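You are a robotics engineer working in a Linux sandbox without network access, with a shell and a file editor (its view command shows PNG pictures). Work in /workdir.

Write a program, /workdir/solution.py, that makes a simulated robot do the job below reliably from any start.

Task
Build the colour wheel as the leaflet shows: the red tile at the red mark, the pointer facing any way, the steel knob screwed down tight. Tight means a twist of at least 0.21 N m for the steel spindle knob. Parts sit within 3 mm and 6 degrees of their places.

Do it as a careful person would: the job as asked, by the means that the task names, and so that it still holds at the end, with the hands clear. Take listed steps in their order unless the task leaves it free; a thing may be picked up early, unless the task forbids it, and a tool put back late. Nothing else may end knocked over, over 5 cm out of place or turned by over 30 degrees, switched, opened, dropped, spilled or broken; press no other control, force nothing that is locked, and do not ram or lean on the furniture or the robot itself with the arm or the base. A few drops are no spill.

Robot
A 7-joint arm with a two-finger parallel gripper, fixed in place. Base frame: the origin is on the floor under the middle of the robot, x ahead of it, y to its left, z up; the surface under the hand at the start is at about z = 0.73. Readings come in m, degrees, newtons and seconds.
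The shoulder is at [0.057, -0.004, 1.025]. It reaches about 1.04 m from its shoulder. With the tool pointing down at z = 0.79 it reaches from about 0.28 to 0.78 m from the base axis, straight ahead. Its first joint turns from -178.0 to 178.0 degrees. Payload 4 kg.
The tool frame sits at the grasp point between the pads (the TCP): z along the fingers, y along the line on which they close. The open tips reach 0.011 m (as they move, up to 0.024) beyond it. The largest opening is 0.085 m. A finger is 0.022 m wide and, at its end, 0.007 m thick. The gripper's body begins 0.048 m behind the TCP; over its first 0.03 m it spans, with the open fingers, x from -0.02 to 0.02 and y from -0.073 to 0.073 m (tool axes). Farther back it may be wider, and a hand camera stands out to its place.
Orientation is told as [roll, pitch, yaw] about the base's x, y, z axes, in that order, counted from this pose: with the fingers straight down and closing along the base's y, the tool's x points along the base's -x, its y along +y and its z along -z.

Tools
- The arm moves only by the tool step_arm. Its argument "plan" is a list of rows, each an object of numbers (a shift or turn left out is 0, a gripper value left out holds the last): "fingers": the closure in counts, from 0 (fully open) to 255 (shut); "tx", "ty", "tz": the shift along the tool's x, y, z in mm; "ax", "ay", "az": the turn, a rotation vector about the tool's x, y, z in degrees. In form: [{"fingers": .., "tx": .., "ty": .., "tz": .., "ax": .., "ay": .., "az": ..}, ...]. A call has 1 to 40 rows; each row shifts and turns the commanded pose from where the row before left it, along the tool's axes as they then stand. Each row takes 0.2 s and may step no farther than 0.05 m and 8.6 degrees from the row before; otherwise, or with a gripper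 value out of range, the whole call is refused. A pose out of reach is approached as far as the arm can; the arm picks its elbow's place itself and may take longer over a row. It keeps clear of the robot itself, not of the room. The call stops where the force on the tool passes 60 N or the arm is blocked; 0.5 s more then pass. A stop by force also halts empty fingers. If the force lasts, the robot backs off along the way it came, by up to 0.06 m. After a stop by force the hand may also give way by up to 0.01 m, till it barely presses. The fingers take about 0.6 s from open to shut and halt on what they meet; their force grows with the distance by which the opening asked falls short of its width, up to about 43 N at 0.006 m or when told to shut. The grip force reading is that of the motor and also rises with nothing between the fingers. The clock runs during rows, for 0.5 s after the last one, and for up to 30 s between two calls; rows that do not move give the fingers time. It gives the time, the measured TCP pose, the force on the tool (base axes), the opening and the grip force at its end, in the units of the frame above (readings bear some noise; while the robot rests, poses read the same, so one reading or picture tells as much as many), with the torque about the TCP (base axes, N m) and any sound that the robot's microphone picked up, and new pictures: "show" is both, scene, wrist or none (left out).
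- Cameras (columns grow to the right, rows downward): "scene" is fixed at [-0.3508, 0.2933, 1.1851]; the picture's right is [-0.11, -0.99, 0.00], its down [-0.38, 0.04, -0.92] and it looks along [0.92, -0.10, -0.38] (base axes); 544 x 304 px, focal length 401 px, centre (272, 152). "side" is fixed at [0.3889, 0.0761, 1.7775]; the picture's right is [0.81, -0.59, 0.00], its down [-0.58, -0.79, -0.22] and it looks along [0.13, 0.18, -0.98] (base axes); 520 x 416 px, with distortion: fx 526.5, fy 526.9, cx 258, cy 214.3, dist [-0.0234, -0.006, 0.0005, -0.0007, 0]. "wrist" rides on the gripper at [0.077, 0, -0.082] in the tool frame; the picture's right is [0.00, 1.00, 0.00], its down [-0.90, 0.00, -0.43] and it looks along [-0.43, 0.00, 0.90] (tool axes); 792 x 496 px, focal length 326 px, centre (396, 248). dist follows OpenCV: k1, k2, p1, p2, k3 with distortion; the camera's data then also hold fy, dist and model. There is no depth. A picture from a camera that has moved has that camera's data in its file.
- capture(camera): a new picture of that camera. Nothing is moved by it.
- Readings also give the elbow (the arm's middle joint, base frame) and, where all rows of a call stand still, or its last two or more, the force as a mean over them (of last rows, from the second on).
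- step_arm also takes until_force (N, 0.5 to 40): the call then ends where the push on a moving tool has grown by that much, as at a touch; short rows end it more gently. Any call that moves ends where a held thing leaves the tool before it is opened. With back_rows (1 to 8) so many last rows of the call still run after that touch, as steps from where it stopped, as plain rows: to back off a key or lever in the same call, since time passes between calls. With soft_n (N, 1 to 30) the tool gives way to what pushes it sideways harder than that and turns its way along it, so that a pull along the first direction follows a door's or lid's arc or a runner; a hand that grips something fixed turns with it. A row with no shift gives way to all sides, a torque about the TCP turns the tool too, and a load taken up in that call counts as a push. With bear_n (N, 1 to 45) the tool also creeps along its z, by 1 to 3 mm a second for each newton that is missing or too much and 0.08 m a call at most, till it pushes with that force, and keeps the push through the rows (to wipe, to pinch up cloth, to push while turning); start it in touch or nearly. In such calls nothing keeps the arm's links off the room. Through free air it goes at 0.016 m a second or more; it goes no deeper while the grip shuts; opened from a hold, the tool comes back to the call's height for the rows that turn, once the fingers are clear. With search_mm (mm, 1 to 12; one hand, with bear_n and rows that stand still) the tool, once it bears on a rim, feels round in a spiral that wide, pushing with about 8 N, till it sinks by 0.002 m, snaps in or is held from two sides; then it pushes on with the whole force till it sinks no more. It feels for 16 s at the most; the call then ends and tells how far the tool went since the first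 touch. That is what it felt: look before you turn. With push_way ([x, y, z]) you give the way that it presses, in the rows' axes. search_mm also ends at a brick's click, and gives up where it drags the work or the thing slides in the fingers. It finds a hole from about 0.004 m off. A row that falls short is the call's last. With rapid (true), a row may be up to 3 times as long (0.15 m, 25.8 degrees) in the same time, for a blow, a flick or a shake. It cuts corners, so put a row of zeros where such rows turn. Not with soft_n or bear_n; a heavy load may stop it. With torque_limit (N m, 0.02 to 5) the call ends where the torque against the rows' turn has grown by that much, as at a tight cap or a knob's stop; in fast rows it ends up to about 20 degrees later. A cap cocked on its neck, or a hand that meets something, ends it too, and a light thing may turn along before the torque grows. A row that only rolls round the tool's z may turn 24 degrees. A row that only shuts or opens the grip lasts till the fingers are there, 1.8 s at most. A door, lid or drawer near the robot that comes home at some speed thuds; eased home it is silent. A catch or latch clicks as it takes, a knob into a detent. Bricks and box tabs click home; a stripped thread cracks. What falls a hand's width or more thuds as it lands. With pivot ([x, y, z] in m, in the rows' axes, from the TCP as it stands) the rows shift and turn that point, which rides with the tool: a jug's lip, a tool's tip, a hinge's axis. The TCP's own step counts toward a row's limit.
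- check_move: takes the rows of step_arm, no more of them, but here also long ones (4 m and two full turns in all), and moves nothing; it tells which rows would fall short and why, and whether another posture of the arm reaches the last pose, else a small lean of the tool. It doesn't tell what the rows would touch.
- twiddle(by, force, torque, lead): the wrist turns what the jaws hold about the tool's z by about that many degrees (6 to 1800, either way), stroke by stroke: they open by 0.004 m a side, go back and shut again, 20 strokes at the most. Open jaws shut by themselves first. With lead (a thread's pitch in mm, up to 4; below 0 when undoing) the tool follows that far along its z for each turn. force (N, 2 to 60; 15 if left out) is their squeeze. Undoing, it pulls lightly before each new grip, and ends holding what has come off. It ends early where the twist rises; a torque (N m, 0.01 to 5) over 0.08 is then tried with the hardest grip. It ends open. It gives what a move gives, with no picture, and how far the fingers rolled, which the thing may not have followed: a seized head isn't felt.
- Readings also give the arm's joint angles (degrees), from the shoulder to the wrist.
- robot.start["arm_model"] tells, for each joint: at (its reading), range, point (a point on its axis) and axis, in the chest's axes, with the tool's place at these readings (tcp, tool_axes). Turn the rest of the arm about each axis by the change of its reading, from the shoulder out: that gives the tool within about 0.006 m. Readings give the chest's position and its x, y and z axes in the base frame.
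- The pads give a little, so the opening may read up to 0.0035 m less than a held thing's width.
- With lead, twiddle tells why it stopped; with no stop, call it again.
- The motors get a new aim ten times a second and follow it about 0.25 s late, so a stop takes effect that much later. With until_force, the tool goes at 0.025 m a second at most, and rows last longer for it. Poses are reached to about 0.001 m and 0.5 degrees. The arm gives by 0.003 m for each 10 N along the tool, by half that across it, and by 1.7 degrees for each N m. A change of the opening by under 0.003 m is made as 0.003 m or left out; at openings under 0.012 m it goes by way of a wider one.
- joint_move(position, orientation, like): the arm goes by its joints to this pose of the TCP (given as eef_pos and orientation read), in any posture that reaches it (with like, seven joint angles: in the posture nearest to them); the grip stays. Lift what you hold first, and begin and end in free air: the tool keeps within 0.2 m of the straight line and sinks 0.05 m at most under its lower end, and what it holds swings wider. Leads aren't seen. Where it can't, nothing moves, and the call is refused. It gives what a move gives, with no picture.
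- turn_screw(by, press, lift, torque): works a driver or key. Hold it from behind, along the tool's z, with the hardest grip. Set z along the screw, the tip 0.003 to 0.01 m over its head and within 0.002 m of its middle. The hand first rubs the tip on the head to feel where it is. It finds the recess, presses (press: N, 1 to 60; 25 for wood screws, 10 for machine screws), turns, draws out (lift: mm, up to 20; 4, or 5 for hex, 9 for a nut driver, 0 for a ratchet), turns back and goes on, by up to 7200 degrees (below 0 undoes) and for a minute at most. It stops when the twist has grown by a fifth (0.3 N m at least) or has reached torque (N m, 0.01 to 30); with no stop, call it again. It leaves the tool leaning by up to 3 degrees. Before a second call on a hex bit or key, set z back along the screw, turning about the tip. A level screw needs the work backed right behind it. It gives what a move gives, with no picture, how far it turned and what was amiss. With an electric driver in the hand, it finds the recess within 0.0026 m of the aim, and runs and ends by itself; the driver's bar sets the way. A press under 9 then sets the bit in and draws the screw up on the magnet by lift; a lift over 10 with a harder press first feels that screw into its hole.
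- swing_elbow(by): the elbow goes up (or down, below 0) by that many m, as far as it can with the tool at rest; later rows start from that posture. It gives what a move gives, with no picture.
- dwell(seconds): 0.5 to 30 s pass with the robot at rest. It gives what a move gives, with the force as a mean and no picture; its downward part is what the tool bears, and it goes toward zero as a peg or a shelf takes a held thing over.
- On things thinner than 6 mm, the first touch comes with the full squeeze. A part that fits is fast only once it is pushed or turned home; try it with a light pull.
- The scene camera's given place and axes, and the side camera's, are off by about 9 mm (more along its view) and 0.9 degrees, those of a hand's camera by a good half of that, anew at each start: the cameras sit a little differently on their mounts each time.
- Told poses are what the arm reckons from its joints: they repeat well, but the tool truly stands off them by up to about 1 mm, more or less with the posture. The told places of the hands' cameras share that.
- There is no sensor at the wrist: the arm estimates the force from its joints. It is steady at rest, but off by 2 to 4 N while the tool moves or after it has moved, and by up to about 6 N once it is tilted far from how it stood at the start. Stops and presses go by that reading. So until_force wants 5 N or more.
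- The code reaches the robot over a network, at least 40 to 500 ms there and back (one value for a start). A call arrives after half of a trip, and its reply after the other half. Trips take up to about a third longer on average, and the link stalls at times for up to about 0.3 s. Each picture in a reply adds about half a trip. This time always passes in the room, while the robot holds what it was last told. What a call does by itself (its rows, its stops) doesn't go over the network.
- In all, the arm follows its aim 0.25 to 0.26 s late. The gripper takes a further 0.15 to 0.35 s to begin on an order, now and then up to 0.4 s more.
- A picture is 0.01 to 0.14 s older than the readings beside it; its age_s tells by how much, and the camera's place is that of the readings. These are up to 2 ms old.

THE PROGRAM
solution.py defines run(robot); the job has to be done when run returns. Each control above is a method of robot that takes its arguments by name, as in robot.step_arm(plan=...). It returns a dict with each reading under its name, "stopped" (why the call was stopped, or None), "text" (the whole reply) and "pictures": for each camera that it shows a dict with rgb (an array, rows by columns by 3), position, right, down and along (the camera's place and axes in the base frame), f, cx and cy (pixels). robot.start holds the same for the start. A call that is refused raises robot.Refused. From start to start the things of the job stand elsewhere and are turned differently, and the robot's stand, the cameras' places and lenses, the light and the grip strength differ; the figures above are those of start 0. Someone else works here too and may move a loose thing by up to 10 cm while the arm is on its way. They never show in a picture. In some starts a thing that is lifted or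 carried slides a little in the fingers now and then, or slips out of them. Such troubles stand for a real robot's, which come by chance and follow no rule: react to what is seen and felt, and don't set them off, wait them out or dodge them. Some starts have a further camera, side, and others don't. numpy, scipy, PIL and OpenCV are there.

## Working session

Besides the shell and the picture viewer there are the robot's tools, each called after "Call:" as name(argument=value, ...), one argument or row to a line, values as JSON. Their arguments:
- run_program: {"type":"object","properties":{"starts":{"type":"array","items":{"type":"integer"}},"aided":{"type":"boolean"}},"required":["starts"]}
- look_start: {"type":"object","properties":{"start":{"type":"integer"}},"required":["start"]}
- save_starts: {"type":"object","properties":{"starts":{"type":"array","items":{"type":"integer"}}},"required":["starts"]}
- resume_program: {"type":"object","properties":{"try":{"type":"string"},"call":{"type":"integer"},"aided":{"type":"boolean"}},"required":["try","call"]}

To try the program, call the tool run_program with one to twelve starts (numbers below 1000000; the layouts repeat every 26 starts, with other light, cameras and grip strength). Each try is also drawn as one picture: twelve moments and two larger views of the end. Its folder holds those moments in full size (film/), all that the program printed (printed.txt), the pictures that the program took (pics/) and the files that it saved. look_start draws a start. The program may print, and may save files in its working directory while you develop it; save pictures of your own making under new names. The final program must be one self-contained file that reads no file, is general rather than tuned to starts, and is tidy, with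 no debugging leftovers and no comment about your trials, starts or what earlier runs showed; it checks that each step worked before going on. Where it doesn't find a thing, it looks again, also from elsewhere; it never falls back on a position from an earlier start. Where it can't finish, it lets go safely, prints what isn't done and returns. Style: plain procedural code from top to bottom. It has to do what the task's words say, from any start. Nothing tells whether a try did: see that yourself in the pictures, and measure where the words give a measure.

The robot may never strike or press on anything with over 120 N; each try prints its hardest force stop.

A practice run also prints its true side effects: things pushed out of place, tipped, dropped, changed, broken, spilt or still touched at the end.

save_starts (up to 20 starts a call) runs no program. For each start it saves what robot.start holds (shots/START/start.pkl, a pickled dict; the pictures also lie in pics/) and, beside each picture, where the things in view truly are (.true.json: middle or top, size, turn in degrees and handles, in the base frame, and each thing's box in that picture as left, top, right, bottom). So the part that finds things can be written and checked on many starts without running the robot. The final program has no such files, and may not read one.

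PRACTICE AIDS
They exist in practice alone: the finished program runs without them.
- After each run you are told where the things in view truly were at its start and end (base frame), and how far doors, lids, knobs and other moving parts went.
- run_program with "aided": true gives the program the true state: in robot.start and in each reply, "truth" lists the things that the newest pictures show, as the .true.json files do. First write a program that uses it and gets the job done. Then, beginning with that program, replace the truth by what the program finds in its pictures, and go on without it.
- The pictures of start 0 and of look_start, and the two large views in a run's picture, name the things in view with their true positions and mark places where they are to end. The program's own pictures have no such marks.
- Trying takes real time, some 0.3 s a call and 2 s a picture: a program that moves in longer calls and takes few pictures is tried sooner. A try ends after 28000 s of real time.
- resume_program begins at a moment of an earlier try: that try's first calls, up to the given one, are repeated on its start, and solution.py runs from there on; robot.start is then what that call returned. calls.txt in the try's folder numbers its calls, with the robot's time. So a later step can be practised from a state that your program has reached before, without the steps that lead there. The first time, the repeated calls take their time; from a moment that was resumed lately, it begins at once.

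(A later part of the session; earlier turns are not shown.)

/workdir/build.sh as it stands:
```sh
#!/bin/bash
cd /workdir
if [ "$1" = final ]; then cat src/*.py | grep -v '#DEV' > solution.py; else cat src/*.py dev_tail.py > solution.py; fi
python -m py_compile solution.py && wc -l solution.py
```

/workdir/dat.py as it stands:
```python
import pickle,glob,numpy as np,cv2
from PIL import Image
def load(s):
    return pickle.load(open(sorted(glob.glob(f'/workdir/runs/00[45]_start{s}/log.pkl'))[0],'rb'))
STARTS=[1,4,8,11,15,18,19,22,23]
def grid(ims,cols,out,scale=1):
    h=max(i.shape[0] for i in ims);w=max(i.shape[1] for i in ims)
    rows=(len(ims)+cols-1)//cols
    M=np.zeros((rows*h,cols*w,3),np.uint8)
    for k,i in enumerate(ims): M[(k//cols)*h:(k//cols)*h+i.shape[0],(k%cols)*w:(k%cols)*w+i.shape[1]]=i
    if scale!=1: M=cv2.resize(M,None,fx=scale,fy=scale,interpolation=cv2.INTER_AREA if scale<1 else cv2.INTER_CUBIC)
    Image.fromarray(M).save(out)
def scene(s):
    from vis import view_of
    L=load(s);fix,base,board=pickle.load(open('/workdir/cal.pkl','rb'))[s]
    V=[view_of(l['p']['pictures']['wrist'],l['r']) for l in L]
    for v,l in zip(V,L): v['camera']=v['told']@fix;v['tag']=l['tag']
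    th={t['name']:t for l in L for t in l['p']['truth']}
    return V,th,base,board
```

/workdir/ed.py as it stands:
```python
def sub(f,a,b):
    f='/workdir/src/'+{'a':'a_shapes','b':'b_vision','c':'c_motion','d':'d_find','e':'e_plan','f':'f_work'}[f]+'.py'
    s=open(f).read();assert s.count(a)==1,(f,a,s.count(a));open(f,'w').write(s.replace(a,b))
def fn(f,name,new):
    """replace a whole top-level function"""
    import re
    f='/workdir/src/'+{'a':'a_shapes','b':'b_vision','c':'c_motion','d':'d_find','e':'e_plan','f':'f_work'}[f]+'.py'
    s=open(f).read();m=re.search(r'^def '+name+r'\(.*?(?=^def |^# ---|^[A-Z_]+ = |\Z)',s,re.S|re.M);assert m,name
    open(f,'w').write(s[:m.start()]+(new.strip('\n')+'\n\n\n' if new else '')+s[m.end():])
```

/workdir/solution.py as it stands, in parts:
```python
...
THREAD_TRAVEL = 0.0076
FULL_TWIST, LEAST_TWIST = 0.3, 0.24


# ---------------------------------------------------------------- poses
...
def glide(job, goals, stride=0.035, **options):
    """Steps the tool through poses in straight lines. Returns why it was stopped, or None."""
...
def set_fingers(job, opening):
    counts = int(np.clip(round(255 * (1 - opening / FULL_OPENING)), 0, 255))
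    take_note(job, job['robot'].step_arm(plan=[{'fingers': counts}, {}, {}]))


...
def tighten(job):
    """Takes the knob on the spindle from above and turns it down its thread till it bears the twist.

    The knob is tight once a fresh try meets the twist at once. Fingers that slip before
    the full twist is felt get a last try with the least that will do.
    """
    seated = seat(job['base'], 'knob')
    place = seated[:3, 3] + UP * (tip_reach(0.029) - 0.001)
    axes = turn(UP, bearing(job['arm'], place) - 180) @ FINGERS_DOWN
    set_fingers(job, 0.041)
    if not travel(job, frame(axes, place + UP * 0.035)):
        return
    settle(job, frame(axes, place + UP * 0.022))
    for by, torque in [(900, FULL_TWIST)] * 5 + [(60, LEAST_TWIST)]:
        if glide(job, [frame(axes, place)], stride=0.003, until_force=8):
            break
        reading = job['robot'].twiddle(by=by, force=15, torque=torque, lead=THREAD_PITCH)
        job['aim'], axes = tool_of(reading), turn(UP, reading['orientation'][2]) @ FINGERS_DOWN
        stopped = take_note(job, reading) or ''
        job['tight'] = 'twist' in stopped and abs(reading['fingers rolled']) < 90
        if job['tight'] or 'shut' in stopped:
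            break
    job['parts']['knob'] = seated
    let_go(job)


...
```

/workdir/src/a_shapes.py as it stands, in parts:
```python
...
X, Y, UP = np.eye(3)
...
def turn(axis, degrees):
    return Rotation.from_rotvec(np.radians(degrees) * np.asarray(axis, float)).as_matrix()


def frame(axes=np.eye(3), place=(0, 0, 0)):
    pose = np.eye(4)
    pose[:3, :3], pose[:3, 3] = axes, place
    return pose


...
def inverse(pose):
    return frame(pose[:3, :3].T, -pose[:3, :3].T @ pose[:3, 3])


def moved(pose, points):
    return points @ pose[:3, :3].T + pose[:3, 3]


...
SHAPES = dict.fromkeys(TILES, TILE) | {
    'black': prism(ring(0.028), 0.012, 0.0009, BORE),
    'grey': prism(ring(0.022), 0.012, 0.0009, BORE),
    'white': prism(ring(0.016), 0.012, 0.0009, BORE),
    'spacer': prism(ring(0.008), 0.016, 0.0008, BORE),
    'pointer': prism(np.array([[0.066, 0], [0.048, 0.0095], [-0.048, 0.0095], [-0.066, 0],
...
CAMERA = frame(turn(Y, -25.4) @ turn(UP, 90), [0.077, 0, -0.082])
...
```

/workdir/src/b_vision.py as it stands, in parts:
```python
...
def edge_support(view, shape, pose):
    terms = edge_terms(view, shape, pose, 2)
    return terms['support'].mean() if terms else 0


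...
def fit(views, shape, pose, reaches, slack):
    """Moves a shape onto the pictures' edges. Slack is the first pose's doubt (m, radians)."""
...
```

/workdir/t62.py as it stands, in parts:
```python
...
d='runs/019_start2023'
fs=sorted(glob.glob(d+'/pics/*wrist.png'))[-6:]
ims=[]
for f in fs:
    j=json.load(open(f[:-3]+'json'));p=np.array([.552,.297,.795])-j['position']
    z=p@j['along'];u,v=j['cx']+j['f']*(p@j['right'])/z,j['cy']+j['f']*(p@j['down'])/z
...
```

Call:
resume_program(
  try="019_start2023",
  call=450,
  aided=true,
)

```text
start 2023: the program ran to its end; ended at 1724 s after 220 calls; force stops 0; side effects: wheel nut is still touched; picture: runs/021_start2023/film.png
truly, at the start (base frame, m): red wheel tile middle [0.456, 0.551, 0.747], turned -40.0 degrees; orange wheel tile middle [0.761, 0.258, 0.747], turned -154.0 degrees; yellow wheel tile middle [0.399, 0.39, 0.747], turned -123.0 degrees; green wheel tile middle [0.57, 0.02, 0.747], turned -134.0 degrees; teal wheel tile middle [0.821, 0.158, 0.747], turned 49.0 degrees; blue wheel tile middle [0.274, 0.343, 0.747], turned 102.0 degrees; purple wheel tile middle [0.686, 0.099, 0.747], turned 77.0 degrees; pink wheel tile middle [0.459, 0.446, 0.747], turned 127.0 degrees; black tone disc middle [0.343, 0.475, 0.745], turned 69.0 degrees; grey tone disc middle [0.643, 0.163, 0.745], turned -45.0 degrees; white tone disc middle [0.348, 0.294, 0.745], turned 98.0 degrees; brass spacer middle [0.597, -0.022, 0.747], turned -156.0 degrees; wooden pointer middle [0.44, 0.185, 0.75], turned -45.0 degrees; steel spindle knob middle [0.496, 0.084, 0.747], turned -175.0 degrees; colour wheel board middle [0.53, 0.276, 0.738], turned -45.0 degrees; colour wheel base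 middle [0.551, 0.297, 0.786], turned -45.0 degrees
truly, at the end (base frame, m): red wheel tile middle [0.599, 0.345, 0.763], turned -45.0 degrees; orange wheel tile middle [0.62, 0.297, 0.763], turned -91.0 degrees; yellow wheel tile middle [0.6, 0.249, 0.763], turned -136.0 degrees; green wheel tile middle [0.551, 0.229, 0.763], turned -180.0 degrees; teal wheel tile middle [0.504, 0.249, 0.763], turned 135.0 degrees; blue wheel tile middle [0.484, 0.298, 0.763], turned 90.0 degrees; purple wheel tile middle [0.504, 0.345, 0.763], turned 45.0 degrees; pink wheel tile middle [0.552, 0.365, 0.763], turned -1.0 degrees; black tone disc middle [0.552, 0.297, 0.761], turned -78.0 degrees; grey tone disc middle [0.552, 0.297, 0.773], turned 135.0 degrees; white tone disc middle [0.552, 0.297, 0.785], turned -99.0 degrees; wooden pointer middle [0.551, 0.297, 0.811], turned 14.0 degrees; steel spindle knob middle [0.551, 0.297, 0.824], turned -147.0 degrees; colour wheel base middle [0.551, 0.297, 0.786], turned -45.0 degrees; colour wheel board middle [0.53, 0.276, 0.738], turned -45.0 degrees; colour wheel leaflet middle [0.721, 0.568, 0.863], turned -44.0 degrees
```

```bash
cd /workdir && cp final_v1.py solution.py; cat > t63.py <<'EOF'
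import json,sys,numpy as np
o=json.load(open(sys.argv[1]+'/probe.json'));h0,k0=o[3][1],o[3][3];w=lambda a:(a+180)%360-180
print('knob0',k0,'rest',[round(np.mean(x[2]),3) for x in o[:4]],'sd',np.mean([np.std(x[2],ddof=1) for x in o]).round(3))
for way in (-1,1):
    print(way,' '.join(f"{w(x[1]-h0):.1f}/{w(x[3]-k0):.0f}:{np.mean(x[2]):.2f}" for x in o if x[0]==way))
print('base',sorted({x[4] for x in o if x[4] is not None}))
EOF
python t63.py runs/021_start2023
```

```text
knob0 -145.0 rest [np.float64(-0.068), np.float64(-0.073), np.float64(-0.06), np.float64(-0.04)] sd 0.066
-1 0.9/0:-0.18 2.1/2:-0.14 3.3/3:-0.25 4.6/4:-0.06 5.9/5:0.15 7.2/6:-0.08 8.6/8:-0.12 9.6/9:-0.10 11.2/10:0.05 12.2/11:-0.01 13.7/13:-0.07 14.8/14:-0.23 16.3/16:-0.11 17.4/17:-0.14 18.5/18:-0.07 20.1/19:-0.12 21.1/20:0.08 22.6/22:-0.07 23.7/23:-0.03 25.2/24:0.03 26.2/25:0.03 27.8/27:-0.02 28.7/28:0.06 30.0/29:0.03
1 29.1/28:0.09 27.6/27:0.09 26.6/26:-0.08 25.2/24:0.05 24.1/23:0.21 22.7/22:0.12 21.8/21:0.04 20.3/20:0.16 19.3/19:0.05 17.8/17:0.11 16.9/16:0.08 15.6/15:-0.05 14.1/13:0.05 13.2/13:0.03 11.8/11:0.08 10.6/10:0.04 9.3/9:0.04 8.2/8:0.15 7.0/7:0.17 5.6/6:0.22 4.7/5:0.17 3.2/4:0.23 2.0/3:0.14 1.0/2:0.20 -0.3/1:0.24 -1.6/0:0.20 -2.8/-1:0.27
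base [-45.0]
```

```bash
cd /workdir; cmp solution.py final_v1.py && echo "final program in place"; cat > t64.py <<'EOF'
import json,sys,numpy as np
o=json.load(open(sys.argv[1]+'/probe.json'));h0,k0=o[3][1],o[3][3];w=lambda a:(a+180)%360-180
o=o[4:];way=np.array([x[0] for x in o]);hand=w(np.array([x[1] for x in o])-h0);knob=w(np.array([x[3] for x in o])-k0);T=np.array([x[2] for x in o])
lag=hand+np.cumsum(way*1.25)
def best(y):
    R=[]
    for seat in np.arange(8,28,.5):
        A=np.c_[np.ones(len(y)),way,way*np.maximum(0,seat-knob)];c,*_=np.linalg.lstsq(A,y,rcond=None);r=y-A@c
        se=np.sqrt(np.linalg.inv(A.T@A)[2,2])*r.std()*seat
        R.append((r.std(),seat,c[0],c[1],c[2],c[2]*seat,se))
    return 'sd %.3f seat %.1f offset %.3f free %.3f slope %.4f rise %.3f +- %.3f'%min(R)
for k in range(4): print('reading',k,best(T[:,k]))
print('mean     ',best(T.mean(1)));print('lag/1.7  ',best(lag/1.7))
EOF
python t64.py runs/021_start2023; grep -E "twiddle|  knob" runs/008_start4/dev.log | tail -n 3 | cut -c1-200; grep -h "  knob" runs/008_start*/dev.log | awk '{print $4}' | tr '\n' ' '
```

```text
final program in place
reading 0 sd 0.093 seat 26.0 offset 0.026 free 0.034 slope 0.0111 rise 0.288 +- 0.040
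reading 1 sd 0.073 seat 26.0 offset 0.022 free 0.015 slope 0.0060 rise 0.156 +- 0.031
reading 2 sd 0.075 seat 10.0 offset 0.024 free 0.027 slope 0.0086 rise 0.086 +- 0.032
reading 3 sd 0.091 seat 8.0 offset 0.023 free 0.019 slope 0.0124 rise 0.099 +- 0.040
mean      sd 0.076 seat 10.0 offset 0.024 free 0.054 slope 0.0149 rise 0.149 +- 0.032
lag/1.7   sd 0.070 seat 24.0 offset 0.117 free 0.060 slope 0.0141 rise 0.338 +- 0.029
1 [455] twiddle None 900.0 [ 0.1 -0.3 -0.5] [0.7, 0.0, 39.6] [0.04, 0.2, -0.01]
1 [457]    text twiddle stopped: the twist at the wrist rose to the torque asked for
1 [457] twiddle the twist at the wrist rose to the torque asked for 512.0 [ 0.  -0.1  1.9] [0.5, 0.4, 111.0] [0.0, -0.1, -0.01]
```

```bash
cd /workdir && cat > t65.py <<'EOF'
from dv import *
import json
def V(f):
    j=json.load(open(f[:-3]+'json'));R=Rotation.from_matrix(np.array([j['right'],j['down'],j['along']]).T).as_matrix()
    cam=frame(R,j['position'])
    return dict(image=cv2.GaussianBlur(cv2.imread(f)[...,::-1].astype(np.float32),(0,0),.7),camera=cam,tool=cam@inverse(CAMERA),f=j['f'],centre=np.array([j['cx'],j['cy']])-.5,boxes=np.empty((0,2,3)))
def aimed(vs):
    A=np.zeros((3,3));b=np.zeros(3)
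    for v in vs:
        o=moved(v['tool'],CAMERA[:3,3]);d=v['tool'][:3,:3]@turn(Y,-17)@UP;M=np.eye(3)-np.outer(d,d);A+=M;b+=M@o
    return np.linalg.solve(A,b)
def yaw(v,c):
    best=None
    for dx in (-.004,0,.004):
      for dy in (-.004,0,.004):
        for y in (0,10,20):
            p=fit([v],SHAPES['knob'],frame(turn(UP,y),c+[dx,dy,0]),[10,7,5,3,2,2,2],[.004]*3+[.003,.003,.3]);s=edge_support(v,SHAPES['knob'],p)
            if best is None or s>best[0]: best=(s,np.degrees(np.arctan2(p[1,0],p[0,0]))%30)
    return best
w=lambda a:(a+15)%30-15
D=[]
for d in sorted(glob.glob('runs/01[89]_*')):
    vs=[V(f) for f in sorted(glob.glob(d+'/pics/*wrist.png'))[-6:-2]]
    r=[yaw(v,aimed(vs[:2] if k<2 else vs[2:])) for k,v in enumerate(vs)]
    a,b=w(r[2][1]-r[0][1]-15),w(r[3][1]-r[1][1]-15);D.append((a+b)/2)
    print(d[-4:],'before %.1f %.1f after %.1f %.1f diff %.1f %.1f support %.2f'%(*[w(x[1]-15)+15 for x in r],a+15,b+15,min(x[0] for x in r)))
print(np.round(np.sort(D)+15,1),np.std(D))
EOF
timeout 560 python t65.py
```

```text
2000 before 12.1 15.2 after 18.2 18.1 diff 6.0 2.9 support 0.76
2001 before 15.0 14.1 after 19.5 16.7 diff 4.5 2.6 support 0.70
2002 before 20.3 27.0 after 15.4 18.9 diff 25.1 21.9 support 0.35
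2003 before 9.6 16.4 after 15.1 17.1 diff 5.5 0.7 support 0.53
2004 before 14.5 17.1 after 22.0 20.1 diff 7.5 3.0 support 0.67
2005 before 20.8 13.4 after 17.5 21.5 diff 26.7 8.1 support 0.29
2006 before 16.3 16.5 after 19.7 19.7 diff 3.4 3.2 support 0.77
2007 before 15.2 15.9 after 18.9 27.0 diff 3.7 11.1 support 0.35
2008 before 11.2 9.5 after 28.5 21.1 diff 17.3 11.5 support 0.37
2009 before 19.7 11.7 after 20.1 28.9 diff 0.4 17.2 support 0.33
2010 before 14.8 15.5 after 18.5 19.0 diff 3.7 3.6 support 0.73
2011 before 15.3 14.8 after 24.9 17.8 diff 9.6 3.0 support 0.70
2012 before 11.9 4.8 after 15.7 7.0 diff 3.8 2.2 support 0.46
2013 before 16.9 13.7 after 20.2 19.2 diff 3.3 5.5 support 0.68
2014 before 12.5 14.8 after 21.7 20.6 diff 9.2 5.8 support 0.74
2015 before 14.4 15.7 after 20.1 19.6 diff 5.8 3.9 support 0.76
2016 before 11.6 1.5 after 18.0 18.8 diff 6.4 17.3 support 0.44
2017 before 13.5 16.4 after 18.1 17.8 diff 4.6 1.4 support 0.69
2018 before 15.1 17.6 after 20.1 20.1 diff 5.0 2.5 support 0.67
2019 before 15.1 15.5 after 25.4 24.2 diff 10.3 8.6 support 0.66
2020 before 16.5 17.3 after 19.1 10.9 diff 2.6 23.6 support 0.61
2021 before 14.2 14.7 after 17.1 16.9 diff 2.9 2.2 support 0.73
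2022 before 17.8 0.6 after 15.2 21.3 diff 27.4 20.8 support 0.34
2023 before 11.5 12.3 after 19.1 19.4 diff 7.6 7.1 support 0.70
[ 2.5  3.   3.   3.1  3.3  3.6  3.6  3.7  4.4  4.5  4.9  5.2  6.3  7.3  7.4  7.5  8.8  9.5 11.9 13.1 14.4 17.4 23.5 24.1] 6.130761960565474
```

```bash
cd /workdir && cat > /tmp/e6.py <<'EOF'
from ed import *
sub('a','FULL_TWIST, LEAST_TWIST = 0.3, 0.24\n','FULL_TWIST, LEAST_TWIST = 0.3, 0.24\nSNUG_TURN = 7\n')
sub('f','''    the full twist is felt get a last try with the least that will do.
''','''    the full twist is felt get a last try with the least that will do. Since the arm
    only estimates the twist, a tight knob is given a few degrees more.
''')
sub('f','''    job['parts']['knob'] = seated
''','''    if job['tight']:
        set_fingers(job, 0)
        glide(job, [job['aim'] @ frame(turn(UP, degrees + 1)) for degrees in range(SNUG_TURN)])
        set_fingers(job, 0.041)
    job['parts']['knob'] = seated
''')
EOF
PYTHONPATH=/workdir python /tmp/e6.py && ./build.sh final && python lint.py; diff final_v1.py solution.py; cp solution.py final_v2.py
```

```text
1465 solution.py
unused top ['run']
dups set()
jump unused {None}
triple blanks 0 single before def 0
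38a39
> SNUG_TURN = 7
1365c1366,1367
<     the full twist is felt get a last try with the least that will do.
---
>     the full twist is felt get a last try with the least that will do. Since the arm
>     only estimates the twist, a tight knob is given a few degrees more.
1382a1385,1388
>     if job['tight']:
>         set_fingers(job, 0)
>         glide(job, [job['aim'] @ frame(turn(UP, degrees + 1)) for degrees in range(SNUG_TURN)])
>         set_fingers(job, 0.041)
```

Call:
run_program(
  starts=[2024,2025,3001,3004,3007,3009,3010,3014,3017,3019,3022,3024],
)

```text
start 2024: the program ran to its end; ended at 1752 s after 484 calls; force stops 0; side effects: none; picture: runs/022_start2024/film.png
truly, at the start (base frame, m): red wheel tile middle [0.37, 0.624, 0.747], turned -138.0 degrees; orange wheel tile middle [0.715, 0.379, 0.747], turned -28.0 degrees; yellow wheel tile middle [0.382, 0.495, 0.747], turned 47.0 degrees; green wheel tile middle [0.587, 0.074, 0.747], turned -11.0 degrees; teal wheel tile middle [0.742, 0.283, 0.747], turned 42.0 degrees; blue wheel tile middle [0.215, 0.449, 0.747], turned 69.0 degrees; purple wheel tile middle [0.649, 0.2, 0.747], turned -79.0 degrees; pink wheel tile middle [0.456, 0.554, 0.747], turned 27.0 degrees; black tone disc middle [0.319, 0.424, 0.745], turned -87.0 degrees; grey tone disc middle [0.616, 0.304, 0.745], turned -57.0 degrees; white tone disc middle [0.46, 0.662, 0.744], turned -132.0 degrees; brass spacer middle [0.442, 0.197, 0.747], turned 83.0 degrees; wooden pointer middle [0.404, 0.291, 0.75], turned -45.0 degrees; steel spindle knob middle [0.484, 0.209, 0.747], turned -45.0 degrees
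truly, at the end (base frame, m): red wheel tile middle [0.564, 0.452, 0.763], turned -45.0 degrees; orange wheel tile middle [0.584, 0.403, 0.763], turned -89.0 degrees; yellow wheel tile middle [0.564, 0.356, 0.763], turned -135.0 degrees; green wheel tile middle [0.516, 0.336, 0.763], turned -179.0 degrees; teal wheel tile middle [0.467, 0.356, 0.763], turned 135.0 degrees; blue wheel tile middle [0.448, 0.404, 0.763], turned 90.0 degrees; purple wheel tile middle [0.468, 0.452, 0.763], turned 45.0 degrees; pink wheel tile middle [0.516, 0.472, 0.763], turned 0.0 degrees; black tone disc middle [0.516, 0.404, 0.761], turned 125.0 degrees; grey tone disc middle [0.516, 0.404, 0.773], turned 150.0 degrees; white tone disc middle [0.516, 0.404, 0.785], turned 112.0 degrees; brass spacer middle [0.516, 0.404, 0.799], turned -46.0 degrees; wooden pointer middle [0.516, 0.404, 0.811], turned 14.0 degrees; steel spindle knob middle [0.516, 0.404, 0.824], turned -88.0 degrees; colour wheel base middle [0.516, 0.404, 0.786], turned -45.0 degrees; colour wheel board middle [0.495, 0.382, 0.738], turned -45.0 degrees
The colour wheel is built and the knob is tight.

start 2025: the program ran to its end; ended at 1567 s after 457 calls; force stops 0; side effects: none; picture: runs/022_start2025/film.png
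truly, at the start (base frame, m): red wheel tile middle [0.454, 0.569, 0.747], turned 164.0 degrees; orange wheel tile middle [0.718, 0.237, 0.747], turned -138.0 degrees; yellow wheel tile middle [0.401, 0.363, 0.747], turned 138.0 degrees; green wheel tile middle [0.701, 0.022, 0.745], turned -53.0 degrees; teal wheel tile middle [0.817, 0.149, 0.747], turned 171.0 degrees; blue wheel tile middle [0.278, 0.399, 0.747], turned 46.0 degrees; purple wheel tile middle [0.719, 0.108, 0.747], turned -63.0 degrees; pink wheel tile middle [0.491, 0.463, 0.747], turned -138.0 degrees; black tone disc middle [0.346, 0.495, 0.745], turned -18.0 degrees; grey tone disc middle [0.643, 0.163, 0.745], turned -45.0 degrees; white tone disc middle [0.571, 0.12, 0.745], turned 21.0 degrees; brass spacer middle [0.835, 0.241, 0.738], turned 137.0 degrees; wooden pointer middle [0.44, 0.185, 0.75], turned -45.0 degrees; steel spindle knob middle [0.507, 0.047, 0.742], turned -79.0 degrees; colour wheel board middle [0.53, 0.276, 0.738], turned -45.0 degrees; colour wheel base middle [0.551, 0.297, 0.786], turned -45.0 degrees
truly, at the end (base frame, m): red wheel tile middle [0.599, 0.346, 0.763], turned -45.0 degrees; orange wheel tile middle [0.62, 0.298, 0.763], turned -90.0 degrees; yellow wheel tile middle [0.599, 0.249, 0.763], turned -135.0 degrees; green wheel tile middle [0.552, 0.229, 0.763], turned -180.0 degrees; teal wheel tile middle [0.504, 0.249, 0.763], turned 135.0 degrees; blue wheel tile middle [0.484, 0.298, 0.763], turned 90.0 degrees; purple wheel tile middle [0.503, 0.345, 0.763], turned 45.0 degrees; pink wheel tile middle [0.551, 0.366, 0.763], turned 0.0 degrees; black tone disc middle [0.552, 0.297, 0.761], turned 165.0 degrees; grey tone disc middle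 [0.552, 0.297, 0.773], turned 132.0 degrees; white tone disc middle [0.552, 0.297, 0.785], turned -168.0 degrees; brass spacer middle [0.552, 0.297, 0.799], turned -91.0 degrees; wooden pointer middle [0.551, 0.297, 0.811], turned -45.0 degrees; steel spindle knob middle [0.551, 0.297, 0.824], turned -87.0 degrees; colour wheel base middle [0.551, 0.297, 0.786], turned -45.0 degrees; colour wheel board middle [0.53, 0.276, 0.738], turned -45.0 degrees
The colour wheel is built and the knob is tight.

start 3001: the program ran to its end; ended at 2014 s after 519 calls; force stops 0; side effects: none; picture: runs/022_start3001/film.png
truly, at the start (base frame, m): red wheel tile middle [0.372, 0.612, 0.747], turned -52.0 degrees; orange wheel tile middle [0.684, 0.332, 0.747], turned -49.0 degrees; yellow wheel tile middle [0.29, 0.44, 0.747], turned -123.0 degrees; green wheel tile middle [0.586, 0.093, 0.747], turned -12.0 degrees; teal wheel tile middle [0.773, 0.242, 0.746], turned 35.0 degrees; blue wheel tile middle [0.16, 0.426, 0.747], turned 32.0 degrees; purple wheel tile middle [0.633, 0.173, 0.747], turned 49.0 degrees; pink wheel tile middle [0.421, 0.534, 0.747], turned -138.0 degrees; black tone disc middle [0.204, 0.513, 0.743], turned 40.0 degrees; grey tone disc middle [0.554, 0.199, 0.745], turned -123.0 degrees; white tone disc middle [0.286, 0.524, 0.745], turned -66.0 degrees; brass spacer middle [0.236, 0.307, 0.738], turned 136.0 degrees; wooden pointer middle [0.369, 0.256, 0.75], turned -45.0 degrees; steel spindle knob middle [0.434, 0.176, 0.747], turned 14.0 degrees; colour wheel board middle [0.459, 0.347, 0.738], turned -45.0 degrees; colour wheel base middle [0.481, 0.368, 0.786], turned -45.0 degrees
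truly, at the end (base frame, m): red wheel tile middle [0.529, 0.416, 0.763], turned -45.0 degrees; orange wheel tile middle [0.549, 0.368, 0.763], turned -90.0 degrees; yellow wheel tile middle [0.529, 0.319, 0.763], turned -135.0 degrees; green wheel tile middle [0.481, 0.3, 0.763], turned -179.0 degrees; teal wheel tile middle [0.433, 0.319, 0.763], turned 135.0 degrees; blue wheel tile middle [0.413, 0.367, 0.763], turned 90.0 degrees; purple wheel tile middle [0.433, 0.416, 0.763], turned 45.0 degrees; pink wheel tile middle [0.481, 0.436, 0.763], turned 0.0 degrees; black tone disc middle [0.48, 0.368, 0.761], turned -45.0 degrees; grey tone disc middle [0.481, 0.369, 0.773], turned 54.0 degrees; white tone disc middle [0.481, 0.368, 0.785], turned 96.0 degrees; brass spacer middle [0.48, 0.368, 0.799], turned -88.0 degrees; wooden pointer middle [0.481, 0.369, 0.811], turned 14.0 degrees; steel spindle knob middle [0.481, 0.368, 0.824], turned 122.0 degrees; colour wheel base middle [0.481, 0.368, 0.786], turned -45.0 degrees; colour wheel board middle [0.459, 0.347, 0.738], turned -45.0 degrees
The green part has slipped out of the fingers.
The teal part has slipped out of the fingers.
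The colour wheel is built and the knob is tight.

start 3004: the program ran to its end; ended at 2148 s after 585 calls; force stops 0; side effects: none; picture: runs/022_start3004/film.png
truly, at the start (base frame, m): red wheel tile middle [0.494, 0.469, 0.747], turned 8.0 degrees; orange wheel tile middle [0.79, 0.153, 0.747], turned 62.0 degrees; yellow wheel tile middle [0.488, 0.318, 0.747], turned 47.0 degrees; green wheel tile middle [0.694, -0.103, 0.747], turned 23.0 degrees; teal wheel tile middle [0.911, 0.13, 0.747], turned 124.0 degrees; blue wheel tile middle [0.3, 0.311, 0.747], turned -11.0 degrees; purple wheel tile middle [0.783, 0.002, 0.747], turned -34.0 degrees; pink wheel tile middle [0.565, 0.425, 0.747], turned -135.0 degrees; black tone disc middle [0.421, 0.36, 0.745], turned 126.0 degrees; grey tone disc middle [0.744, 0.088, 0.745], turned 134.0 degrees; white tone disc middle [0.421, 0.202, 0.745], turned -98.0 degrees; brass spacer middle [0.578, -0.04, 0.738], turned 132.0 degrees; wooden pointer middle [0.51, 0.115, 0.75], turned -45.0 degrees; steel spindle knob middle [0.59, 0.032, 0.747], turned -45.0 degrees; colour wheel board middle [0.601, 0.205, 0.738], turned -45.0 degrees; colour wheel base middle [0.622, 0.227, 0.786], turned -45.0 degrees
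truly, at the end (base frame, m): red wheel tile middle [0.69, 0.273, 0.763], turned -45.0 degrees; orange wheel tile middle [0.71, 0.225, 0.763], turned -90.0 degrees; yellow wheel tile middle [0.689, 0.176, 0.763], turned -135.0 degrees; green wheel tile middle [0.641, 0.157, 0.763], turned 180.0 degrees; teal wheel tile middle [0.594, 0.177, 0.763], turned 135.0 degrees; blue wheel tile middle [0.574, 0.225, 0.763], turned 90.0 degrees; purple wheel tile middle [0.594, 0.273, 0.763], turned 45.0 degrees; pink wheel tile middle [0.642, 0.292, 0.763], turned 0.0 degrees; black tone disc middle [0.642, 0.225, 0.761], turned -56.0 degrees; grey tone disc middle [0.642, 0.224, 0.773], turned -60.0 degrees; white tone disc middle [0.641, 0.224, 0.785], turned 77.0 degrees; brass spacer middle [0.643, 0.225, 0.799], turned -30.0 degrees; wooden pointer middle [0.642, 0.225, 0.811], turned 9.0 degrees; steel spindle knob middle [0.642, 0.225, 0.824], turned -86.0 degrees; colour wheel base middle [0.642, 0.225, 0.786], turned -45.0 degrees; colour wheel board middle [0.604, 0.206, 0.738], turned -45.0 degrees
The colour wheel is built and the knob is tight.

start 3007: the program ran to its end; ended at 1830 s after 534 calls; force stops 0; side effects: none; picture: runs/022_start3007/film.png
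truly, at the start (base frame, m): red wheel tile middle [0.396, 0.629, 0.747], turned 49.0 degrees; orange wheel tile middle [0.682, 0.343, 0.747], turned -138.0 degrees; yellow wheel tile middle [0.382, 0.495, 0.747], turned 47.0 degrees; green wheel tile middle [0.592, 0.078, 0.747], turned -140.0 degrees; teal wheel tile middle [0.784, 0.32, 0.747], turned -174.0 degrees; blue wheel tile middle [0.202, 0.473, 0.747], turned -138.0 degrees; purple wheel tile middle [0.693, 0.199, 0.747], turned 92.0 degrees; pink wheel tile middle [0.456, 0.569, 0.747], turned -138.0 degrees; black tone disc middle [0.286, 0.355, 0.745], turned -133.0 degrees; grey tone disc middle [0.607, 0.287, 0.745], turned 12.0 degrees; white tone disc middle [0.225, 0.401, 0.742], turned -96.0 degrees; brass spacer middle [0.544, 0.099, 0.747], turned -33.0 degrees; wooden pointer middle [0.404, 0.291, 0.75], turned -45.0 degrees; steel spindle knob middle [0.487, 0.177, 0.747], turned -93.0 degrees; colour wheel board middle [0.495, 0.382, 0.738], turned -45.0 degrees; colour wheel base middle [0.516, 0.403, 0.786], turned -45.0 degrees
truly, at the end (base frame, m): red wheel tile middle [0.564, 0.451, 0.763], turned -44.0 degrees; orange wheel tile middle [0.584, 0.404, 0.763], turned -89.0 degrees; yellow wheel tile middle [0.564, 0.355, 0.763], turned -135.0 degrees; green wheel tile middle [0.516, 0.335, 0.763], turned -180.0 degrees; teal wheel tile middle [0.469, 0.355, 0.763], turned 135.0 degrees; blue wheel tile middle [0.449, 0.403, 0.763], turned 91.0 degrees; purple wheel tile middle [0.468, 0.451, 0.763], turned 45.0 degrees; pink wheel tile middle [0.516, 0.471, 0.763], turned 0.0 degrees; black tone disc middle [0.517, 0.403, 0.761], turned 42.0 degrees; grey tone disc middle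 [0.517, 0.403, 0.773], turned -177.0 degrees; white tone disc middle [0.516, 0.403, 0.785], turned 39.0 degrees; brass spacer middle [0.516, 0.403, 0.799], turned 151.0 degrees; wooden pointer middle [0.517, 0.403, 0.811], turned 135.0 degrees; steel spindle knob middle [0.516, 0.403, 0.824], turned -132.0 degrees; colour wheel base middle [0.516, 0.403, 0.786], turned -45.0 degrees; colour wheel board middle [0.495, 0.382, 0.738], turned -45.0 degrees
The yellow part has slipped out of the fingers.
The spacer part has slipped out of the fingers.
The knob part has slipped out of the fingers.
The colour wheel is built and the knob is tight.

start 3009: the program ran to its end; ended at 1894 s after 517 calls; force stops 0; side effects: none; picture: runs/022_start3009/film.png
truly, at the start (base frame, m): red wheel tile middle [0.406, 0.577, 0.745], turned 171.0 degrees; orange wheel tile middle [0.826, 0.318, 0.747], turned 54.0 degrees; yellow wheel tile middle [0.488, 0.46, 0.747], turned 47.0 degrees; green wheel tile middle [0.679, 0.139, 0.747], turned 10.0 degrees; teal wheel tile middle [0.884, 0.242, 0.747], turned 158.0 degrees; blue wheel tile middle [0.353, 0.446, 0.747], turned -133.0 degrees; purple wheel tile middle [0.774, 0.174, 0.747], turned 49.0 degrees; pink wheel tile middle [0.562, 0.557, 0.747], turned -152.0 degrees; black tone disc middle [0.39, 0.365, 0.745], turned -151.0 degrees; grey tone disc middle [0.735, 0.256, 0.745], turned 144.0 degrees; white tone disc middle [0.305, 0.388, 0.741], turned -173.0 degrees; brass spacer middle [0.726, 0.039, 0.738], turned -135.0 degrees; wooden pointer middle [0.51, 0.256, 0.75], turned -45.0 degrees; steel spindle knob middle [0.612, 0.18, 0.747], turned -112.0 degrees
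truly, at the end (base frame, m): red wheel tile middle [0.67, 0.416, 0.763], turned -45.0 degrees; orange wheel tile middle [0.69, 0.368, 0.763], turned -90.0 degrees; yellow wheel tile middle [0.67, 0.32, 0.763], turned -135.0 degrees; green wheel tile middle [0.622, 0.3, 0.763], turned 180.0 degrees; teal wheel tile middle [0.574, 0.321, 0.763], turned 135.0 degrees; blue wheel tile middle [0.554, 0.369, 0.763], turned 90.0 degrees; purple wheel tile middle [0.574, 0.416, 0.763], turned 45.0 degrees; pink wheel tile middle [0.622, 0.436, 0.763], turned 0.0 degrees; black tone disc middle [0.622, 0.369, 0.761], turned 29.0 degrees; grey tone disc middle [0.622, 0.367, 0.773], turned -133.0 degrees; white tone disc middle [0.622, 0.368, 0.785], turned 109.0 degrees; brass spacer middle [0.622, 0.368, 0.799], turned 56.0 degrees; wooden pointer middle [0.622, 0.368, 0.811], turned 135.0 degrees; steel spindle knob middle [0.622, 0.368, 0.824], turned -87.0 degrees; colour wheel base middle [0.622, 0.368, 0.786], turned -45.0 degrees; colour wheel board middle [0.601, 0.347, 0.738], turned -45.0 degrees
The red part has slipped out of the fingers.
The colour wheel is built and the knob is tight.

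start 3010: the program ran to its end; ended at 1770 s after 498 calls; force stops 0; side effects: none; picture: runs/022_start3010/film.png
truly, at the start (base frame, m): red wheel tile middle [0.437, 0.584, 0.747], turned -55.0 degrees; orange wheel tile middle [0.67, 0.241, 0.747], turned -152.0 degrees; yellow wheel tile middle [0.382, 0.424, 0.747], turned 47.0 degrees; green wheel tile middle [0.538, 0.022, 0.746], turned 138.0 degrees; teal wheel tile middle [0.777, 0.205, 0.747], turned 174.0 degrees; blue wheel tile middle [0.213, 0.356, 0.747], turned -93.0 degrees; purple wheel tile middle [0.69, 0.135, 0.747], turned 76.0 degrees; pink wheel tile middle [0.456, 0.499, 0.747], turned -138.0 degrees; black tone disc middle [0.322, 0.484, 0.745], turned -45.0 degrees; grey tone disc middle [0.593, 0.169, 0.745], turned -30.0 degrees; white tone disc middle [0.289, 0.32, 0.745], turned 20.0 degrees; brass spacer middle [0.594, 0.094, 0.747], turned 55.0 degrees; wooden pointer middle [0.404, 0.221, 0.75], turned -45.0 degrees; steel spindle knob middle [0.495, 0.101, 0.747], turned -15.0 degrees; colour wheel board middle [0.495, 0.311, 0.738], turned -45.0 degrees; colour wheel base middle [0.516, 0.333, 0.786], turned -45.0 degrees
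truly, at the end (base frame, m): red wheel tile middle [0.564, 0.38, 0.763], turned -45.0 degrees; orange wheel tile middle [0.585, 0.333, 0.763], turned -90.0 degrees; yellow wheel tile middle [0.564, 0.284, 0.763], turned -135.0 degrees; green wheel tile middle [0.517, 0.264, 0.763], turned -180.0 degrees; teal wheel tile middle [0.468, 0.284, 0.763], turned 135.0 degrees; blue wheel tile middle [0.448, 0.332, 0.763], turned 90.0 degrees; purple wheel tile middle [0.468, 0.38, 0.763], turned 45.0 degrees; pink wheel tile middle [0.516, 0.4, 0.763], turned 0.0 degrees; black tone disc middle [0.516, 0.332, 0.761], turned 138.0 degrees; grey tone disc middle [0.516, 0.331, 0.773], turned 152.0 degrees; white tone disc middle [0.516, 0.331, 0.785], turned -137.0 degrees; brass spacer middle [0.516, 0.332, 0.799], turned -47.0 degrees; wooden pointer middle [0.517, 0.332, 0.811], turned -75.0 degrees; steel spindle knob middle [0.516, 0.332, 0.824], turned -59.0 degrees; colour wheel base middle [0.516, 0.332, 0.786], turned -45.0 degrees; colour wheel board middle [0.495, 0.311, 0.738], turned -45.0 degrees
The white part has slipped out of the fingers.
The colour wheel is built and the knob is tight.

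start 3014: the program ran to its end; ended at 1761 s after 510 calls; force stops 0; side effects: none; picture: runs/022_start3014/film.png
truly, at the start (base frame, m): red wheel tile middle [0.502, 0.523, 0.747], turned 49.0 degrees; orange wheel tile middle [0.788, 0.237, 0.747], turned -138.0 degrees; yellow wheel tile middle [0.488, 0.389, 0.747], turned 47.0 degrees; green wheel tile middle [0.664, 0.017, 0.747], turned -128.0 degrees; teal wheel tile middle [0.913, 0.185, 0.747], turned 104.0 degrees; blue wheel tile middle [0.334, 0.409, 0.747], turned 58.0 degrees; purple wheel tile middle [0.807, 0.087, 0.747], turned -56.0 degrees; pink wheel tile middle [0.561, 0.476, 0.747], turned 9.0 degrees; black tone disc middle [0.428, 0.449, 0.745], turned -45.0 degrees; grey tone disc middle [0.749, 0.138, 0.745], turned 140.0 degrees; white tone disc middle [0.423, 0.282, 0.745], turned -152.0 degrees; brass spacer middle [0.525, 0.1, 0.738], turned -72.0 degrees; wooden pointer middle [0.51, 0.185, 0.75], turned -45.0 degrees; steel spindle knob middle [0.59, 0.103, 0.747], turned -45.0 degrees
truly, at the end (base frame, m): red wheel tile middle [0.671, 0.345, 0.763], turned -45.0 degrees; orange wheel tile middle [0.691, 0.297, 0.763], turned -90.0 degrees; yellow wheel tile middle [0.67, 0.249, 0.763], turned -135.0 degrees; green wheel tile middle [0.623, 0.23, 0.763], turned 180.0 degrees; teal wheel tile middle [0.574, 0.249, 0.763], turned 135.0 degrees; blue wheel tile middle [0.555, 0.297, 0.763], turned 90.0 degrees; purple wheel tile middle [0.574, 0.346, 0.763], turned 45.0 degrees; pink wheel tile middle [0.622, 0.365, 0.763], turned 0.0 degrees; black tone disc middle [0.623, 0.297, 0.761], turned -97.0 degrees; grey tone disc middle [0.622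, 0.297, 0.773], turned -81.0 degrees; white tone disc middle [0.623, 0.297, 0.785], turned 55.0 degrees; brass spacer middle [0.622, 0.298, 0.799], turned -16.0 degrees; wooden pointer middle [0.622, 0.297, 0.811], turned -75.0 degrees; steel spindle knob middle [0.622, 0.297, 0.824], turned -88.0 degrees; colour wheel base middle [0.622, 0.297, 0.786], turned -45.0 degrees; colour wheel board middle [0.601, 0.276, 0.738], turned -45.0 degrees
The green part has slipped out of the fingers.
The black part has slipped out of the fingers.
The colour wheel is built and the knob is tight.

start 3017: the program ran to its end; ended at 1632 s after 469 calls; force stops 0; side effects: none; picture: runs/022_start3017/film.png
truly, at the start (base frame, m): red wheel tile middle [0.466, 0.488, 0.747], turned 49.0 degrees; orange wheel tile middle [0.753, 0.202, 0.747], turned -138.0 degrees; yellow wheel tile middle [0.452, 0.354, 0.747], turned 47.0 degrees; green wheel tile middle [0.715, -0.016, 0.747], turned -47.0 degrees; teal wheel tile middle [0.813, 0.142, 0.747], turned 42.0 degrees; blue wheel tile middle [0.256, 0.358, 0.744], turned -123.0 degrees; purple wheel tile middle [0.772, 0.046, 0.747], turned 135.0 degrees; pink wheel tile middle [0.527, 0.428, 0.747], turned -138.0 degrees; black tone disc middle [0.378, 0.405, 0.745], turned 95.0 degrees; grey tone disc middle [0.673, -0.069, 0.744], turned 122.0 degrees; white tone disc middle [0.335, 0.221, 0.742], turned 107.0 degrees; brass spacer middle [0.624, 0.125, 0.747], turned -135.0 degrees; wooden pointer middle [0.475, 0.15, 0.75], turned -45.0 degrees; steel spindle knob middle [0.559, 0.045, 0.747], turned -152.0 degrees
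truly, at the end (base frame, m): red wheel tile middle [0.635, 0.31, 0.763], turned -45.0 degrees; orange wheel tile middle [0.655, 0.262, 0.763], turned -90.0 degrees; yellow wheel tile middle [0.635, 0.214, 0.763], turned -135.0 degrees; green wheel tile middle [0.587, 0.194, 0.763], turned 180.0 degrees; teal wheel tile middle [0.539, 0.214, 0.763], turned 135.0 degrees; blue wheel tile middle [0.519, 0.262, 0.763], turned 90.0 degrees; purple wheel tile middle [0.539, 0.31, 0.763], turned 45.0 degrees; pink wheel tile middle [0.586, 0.329, 0.763], turned 0.0 degrees; black tone disc middle [0.587, 0.262, 0.761], turned -51.0 degrees; grey tone disc middle [0.587, 0.261, 0.773], turned 149.0 degrees; white tone disc middle [0.587, 0.263, 0.785], turned 129.0 degrees; brass spacer middle [0.587, 0.262, 0.799], turned -107.0 degrees; wooden pointer middle [0.587, 0.262, 0.811], turned 74.0 degrees; steel spindle knob middle [0.587, 0.262, 0.824], turned -118.0 degrees; colour wheel base middle [0.587, 0.262, 0.786], turned -45.0 degrees; colour wheel board middle [0.566, 0.241, 0.738], turned -45.0 degrees
The colour wheel is built and the knob is tight.

start 3019: the program ran to its end; ended at 1790 s after 515 calls; force stops 0; side effects: none; picture: runs/022_start3019/film.png
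truly, at the start (base frame, m): red wheel tile middle [0.439, 0.555, 0.747], turned -23.0 degrees; orange wheel tile middle [0.689, 0.223, 0.747], turned 135.0 degrees; yellow wheel tile middle [0.417, 0.389, 0.747], turned 47.0 degrees; green wheel tile middle [0.648, -0.034, 0.744], turned -13.0 degrees; teal wheel tile middle [0.778, 0.177, 0.747], turned 42.0 degrees; blue wheel tile middle [0.307, 0.372, 0.747], turned 138.0 degrees; purple wheel tile middle [0.704, 0.103, 0.747], turned 49.0 degrees; pink wheel tile middle [0.491, 0.463, 0.747], turned -138.0 degrees; black tone disc middle [0.382, 0.481, 0.745], turned -69.0 degrees; grey tone disc middle [0.643, 0.163, 0.745], turned -45.0 degrees; white tone disc middle [0.274, 0.325, 0.745], turned -138.0 degrees; brass spacer middle [0.827, 0.219, 0.747], turned 77.0 degrees; wooden pointer middle [0.44, 0.185, 0.75], turned -45.0 degrees; steel spindle knob middle [0.52, 0.103, 0.747], turned -45.0 degrees; colour wheel base middle [0.551, 0.297, 0.786], turned -45.0 degrees; colour wheel board middle [0.53, 0.276, 0.738], turned -45.0 degrees
truly, at the end (base frame, m): red wheel tile middle [0.599, 0.345, 0.763], turned -45.0 degrees; orange wheel tile middle [0.62, 0.297, 0.763], turned -90.0 degrees; yellow wheel tile middle [0.599, 0.249, 0.763], turned -135.0 degrees; green wheel tile middle [0.551, 0.229, 0.763], turned -179.0 degrees; teal wheel tile middle [0.504, 0.249, 0.763], turned 135.0 degrees; blue wheel tile middle [0.483, 0.297, 0.763], turned 90.0 degrees; purple wheel tile middle [0.503, 0.345, 0.763], turned 45.0 degrees; pink wheel tile middle [0.552, 0.365, 0.763], turned 0.0 degrees; black tone disc middle [0.551, 0.297, 0.761], turned -72.0 degrees; grey tone disc middle [0.552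, 0.297, 0.773], turned -134.0 degrees; white tone disc middle [0.552, 0.297, 0.785], turned 120.0 degrees; brass spacer middle [0.551, 0.297, 0.799], turned 46.0 degrees; wooden pointer middle [0.551, 0.297, 0.811], turned 14.0 degrees; steel spindle knob middle [0.551, 0.297, 0.824], turned -86.0 degrees; colour wheel base middle [0.551, 0.297, 0.786], turned -45.0 degrees; colour wheel board middle [0.53, 0.276, 0.738], turned -45.0 degrees
The black part has slipped out of the fingers.
The colour wheel is built and the knob is tight.

start 3022: the program ran to its end; ended at 1938 s after 515 calls; force stops 0; side effects: none; picture: runs/022_start3022/film.png
truly, at the start (base frame, m): red wheel tile middle [0.396, 0.488, 0.747], turned 49.0 degrees; orange wheel tile middle [0.703, 0.223, 0.747], turned 147.0 degrees; yellow wheel tile middle [0.337, 0.306, 0.747], turned -61.0 degrees; green wheel tile middle [0.53, -0.016, 0.747], turned 40.0 degrees; teal wheel tile middle [0.746, 0.114, 0.747], turned -62.0 degrees; blue wheel tile middle [0.196, 0.352, 0.747], turned -64.0 degrees; purple wheel tile middle [0.657, 0.055, 0.747], turned -5.0 degrees; pink wheel tile middle [0.456, 0.428, 0.747], turned -138.0 degrees; black tone disc middle [0.359, 0.399, 0.745], turned -21.0 degrees; grey tone disc middle [0.587, 0.111, 0.745], turned 102.0 degrees; white tone disc middle [0.272, 0.216, 0.743], turned 103.0 degrees; brass spacer middle [0.8, 0.188, 0.738], turned 156.0 degrees; wooden pointer middle [0.404, 0.15, 0.75], turned -45.0 degrees; steel spindle knob middle [0.504, 0.06, 0.747], turned 179.0 degrees; colour wheel board middle [0.495, 0.241, 0.738], turned -45.0 degrees; colour wheel base middle [0.516, 0.262, 0.786], turned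 -45.0 degrees
truly, at the end (base frame, m): red wheel tile middle [0.565, 0.31, 0.763], turned -45.0 degrees; orange wheel tile middle [0.584, 0.262, 0.763], turned -90.0 degrees; yellow wheel tile middle [0.564, 0.214, 0.763], turned -135.0 degrees; green wheel tile middle [0.516, 0.194, 0.763], turned 180.0 degrees; teal wheel tile middle [0.468, 0.214, 0.763], turned 135.0 degrees; blue wheel tile middle [0.448, 0.262, 0.763], turned 90.0 degrees; purple wheel tile middle [0.468, 0.31, 0.763], turned 45.0 degrees; pink wheel tile middle [0.516, 0.33, 0.763], turned -1.0 degrees; black tone disc middle [0.517, 0.262, 0.761], turned -143.0 degrees; grey tone disc middle [0.517, 0.261, 0.773], turned 2.0 degrees; white tone disc middle [0.517, 0.262, 0.785], turned -15.0 degrees; brass spacer middle [0.516, 0.261, 0.799], turned 59.0 degrees; wooden pointer middle [0.516, 0.262, 0.811], turned -46.0 degrees; steel spindle knob middle [0.516, 0.262, 0.824], turned -175.0 degrees; colour wheel base middle [0.516, 0.262, 0.786], turned -45.0 degrees; colour wheel board middle [0.495, 0.241, 0.738], turned -45.0 degrees
The red part has slipped out of the fingers.
The colour wheel is built and the knob is tight.

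start 3024: the program ran to its end; ended at 1786 s after 460 calls; force stops 0; side effects: none; picture: runs/022_start3024/film.png
truly, at the start (base frame, m): red wheel tile middle [0.417, 0.511, 0.747], turned -76.0 degrees; orange wheel tile middle [0.742, 0.261, 0.747], turned 162.0 degrees; yellow wheel tile middle [0.417, 0.389, 0.747], turned 47.0 degrees; green wheel tile middle [0.612, -0.036, 0.747], turned 171.0 degrees; teal wheel tile middle [0.85, 0.175, 0.745], turned -175.0 degrees; blue wheel tile middle [0.257, 0.405, 0.747], turned 36.0 degrees; purple wheel tile middle [0.728, 0.081, 0.747], turned -64.0 degrees; pink wheel tile middle [0.491, 0.463, 0.747], turned -138.0 degrees; black tone disc middle [0.357, 0.449, 0.745], turned -45.0 degrees; grey tone disc middle [0.412, 0.144, 0.743], turned 35.0 degrees; white tone disc middle [0.379, 0.325, 0.745], turned 19.0 degrees; brass spacer middle [0.679, 0.145, 0.747], turned -116.0 degrees; wooden pointer middle [0.44, 0.185, 0.75], turned -45.0 degrees; steel spindle knob middle [0.499, 0.052, 0.74], turned 171.0 degrees; folded yellow t-shirt middle [0.372, 0.733, 0.761], turned -44.0 degrees; folded yellow t-shirt middle [0.377, 0.726, 0.74], turned -46.0 degrees
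truly, at the end (base frame, m): red wheel tile middle [0.599, 0.345, 0.763], turned -45.0 degrees; orange wheel tile middle [0.619, 0.297, 0.763], turned -90.0 degrees; yellow wheel tile middle [0.599, 0.249, 0.763], turned -135.0 degrees; green wheel tile middle [0.552, 0.229, 0.763], turned -180.0 degrees; teal wheel tile middle [0.503, 0.249, 0.763], turned 135.0 degrees; blue wheel tile middle [0.484, 0.297, 0.763], turned 90.0 degrees; purple wheel tile middle [0.503, 0.346, 0.763], turned 45.0 degrees; pink wheel tile middle [0.551, 0.365, 0.763], turned 0.0 degrees; black tone disc middle [0.551, 0.296, 0.761], turned 147.0 degrees; grey tone disc middle [0.551, 0.297, 0.773], turned 164.0 degrees; white tone disc middle [0.551, 0.297, 0.785], turned 136.0 degrees; brass spacer middle [0.551, 0.297, 0.799], turned 5.0 degrees; wooden pointer middle [0.551, 0.297, 0.811], turned -16.0 degrees; steel spindle knob middle [0.551, 0.297, 0.824], turned 150.0 degrees; colour wheel base middle [0.551, 0.297, 0.786], turned -45.0 degrees; colour wheel board middle [0.53, 0.276, 0.738], turned -45.0 degrees
The colour wheel is built and the knob is tight.
```

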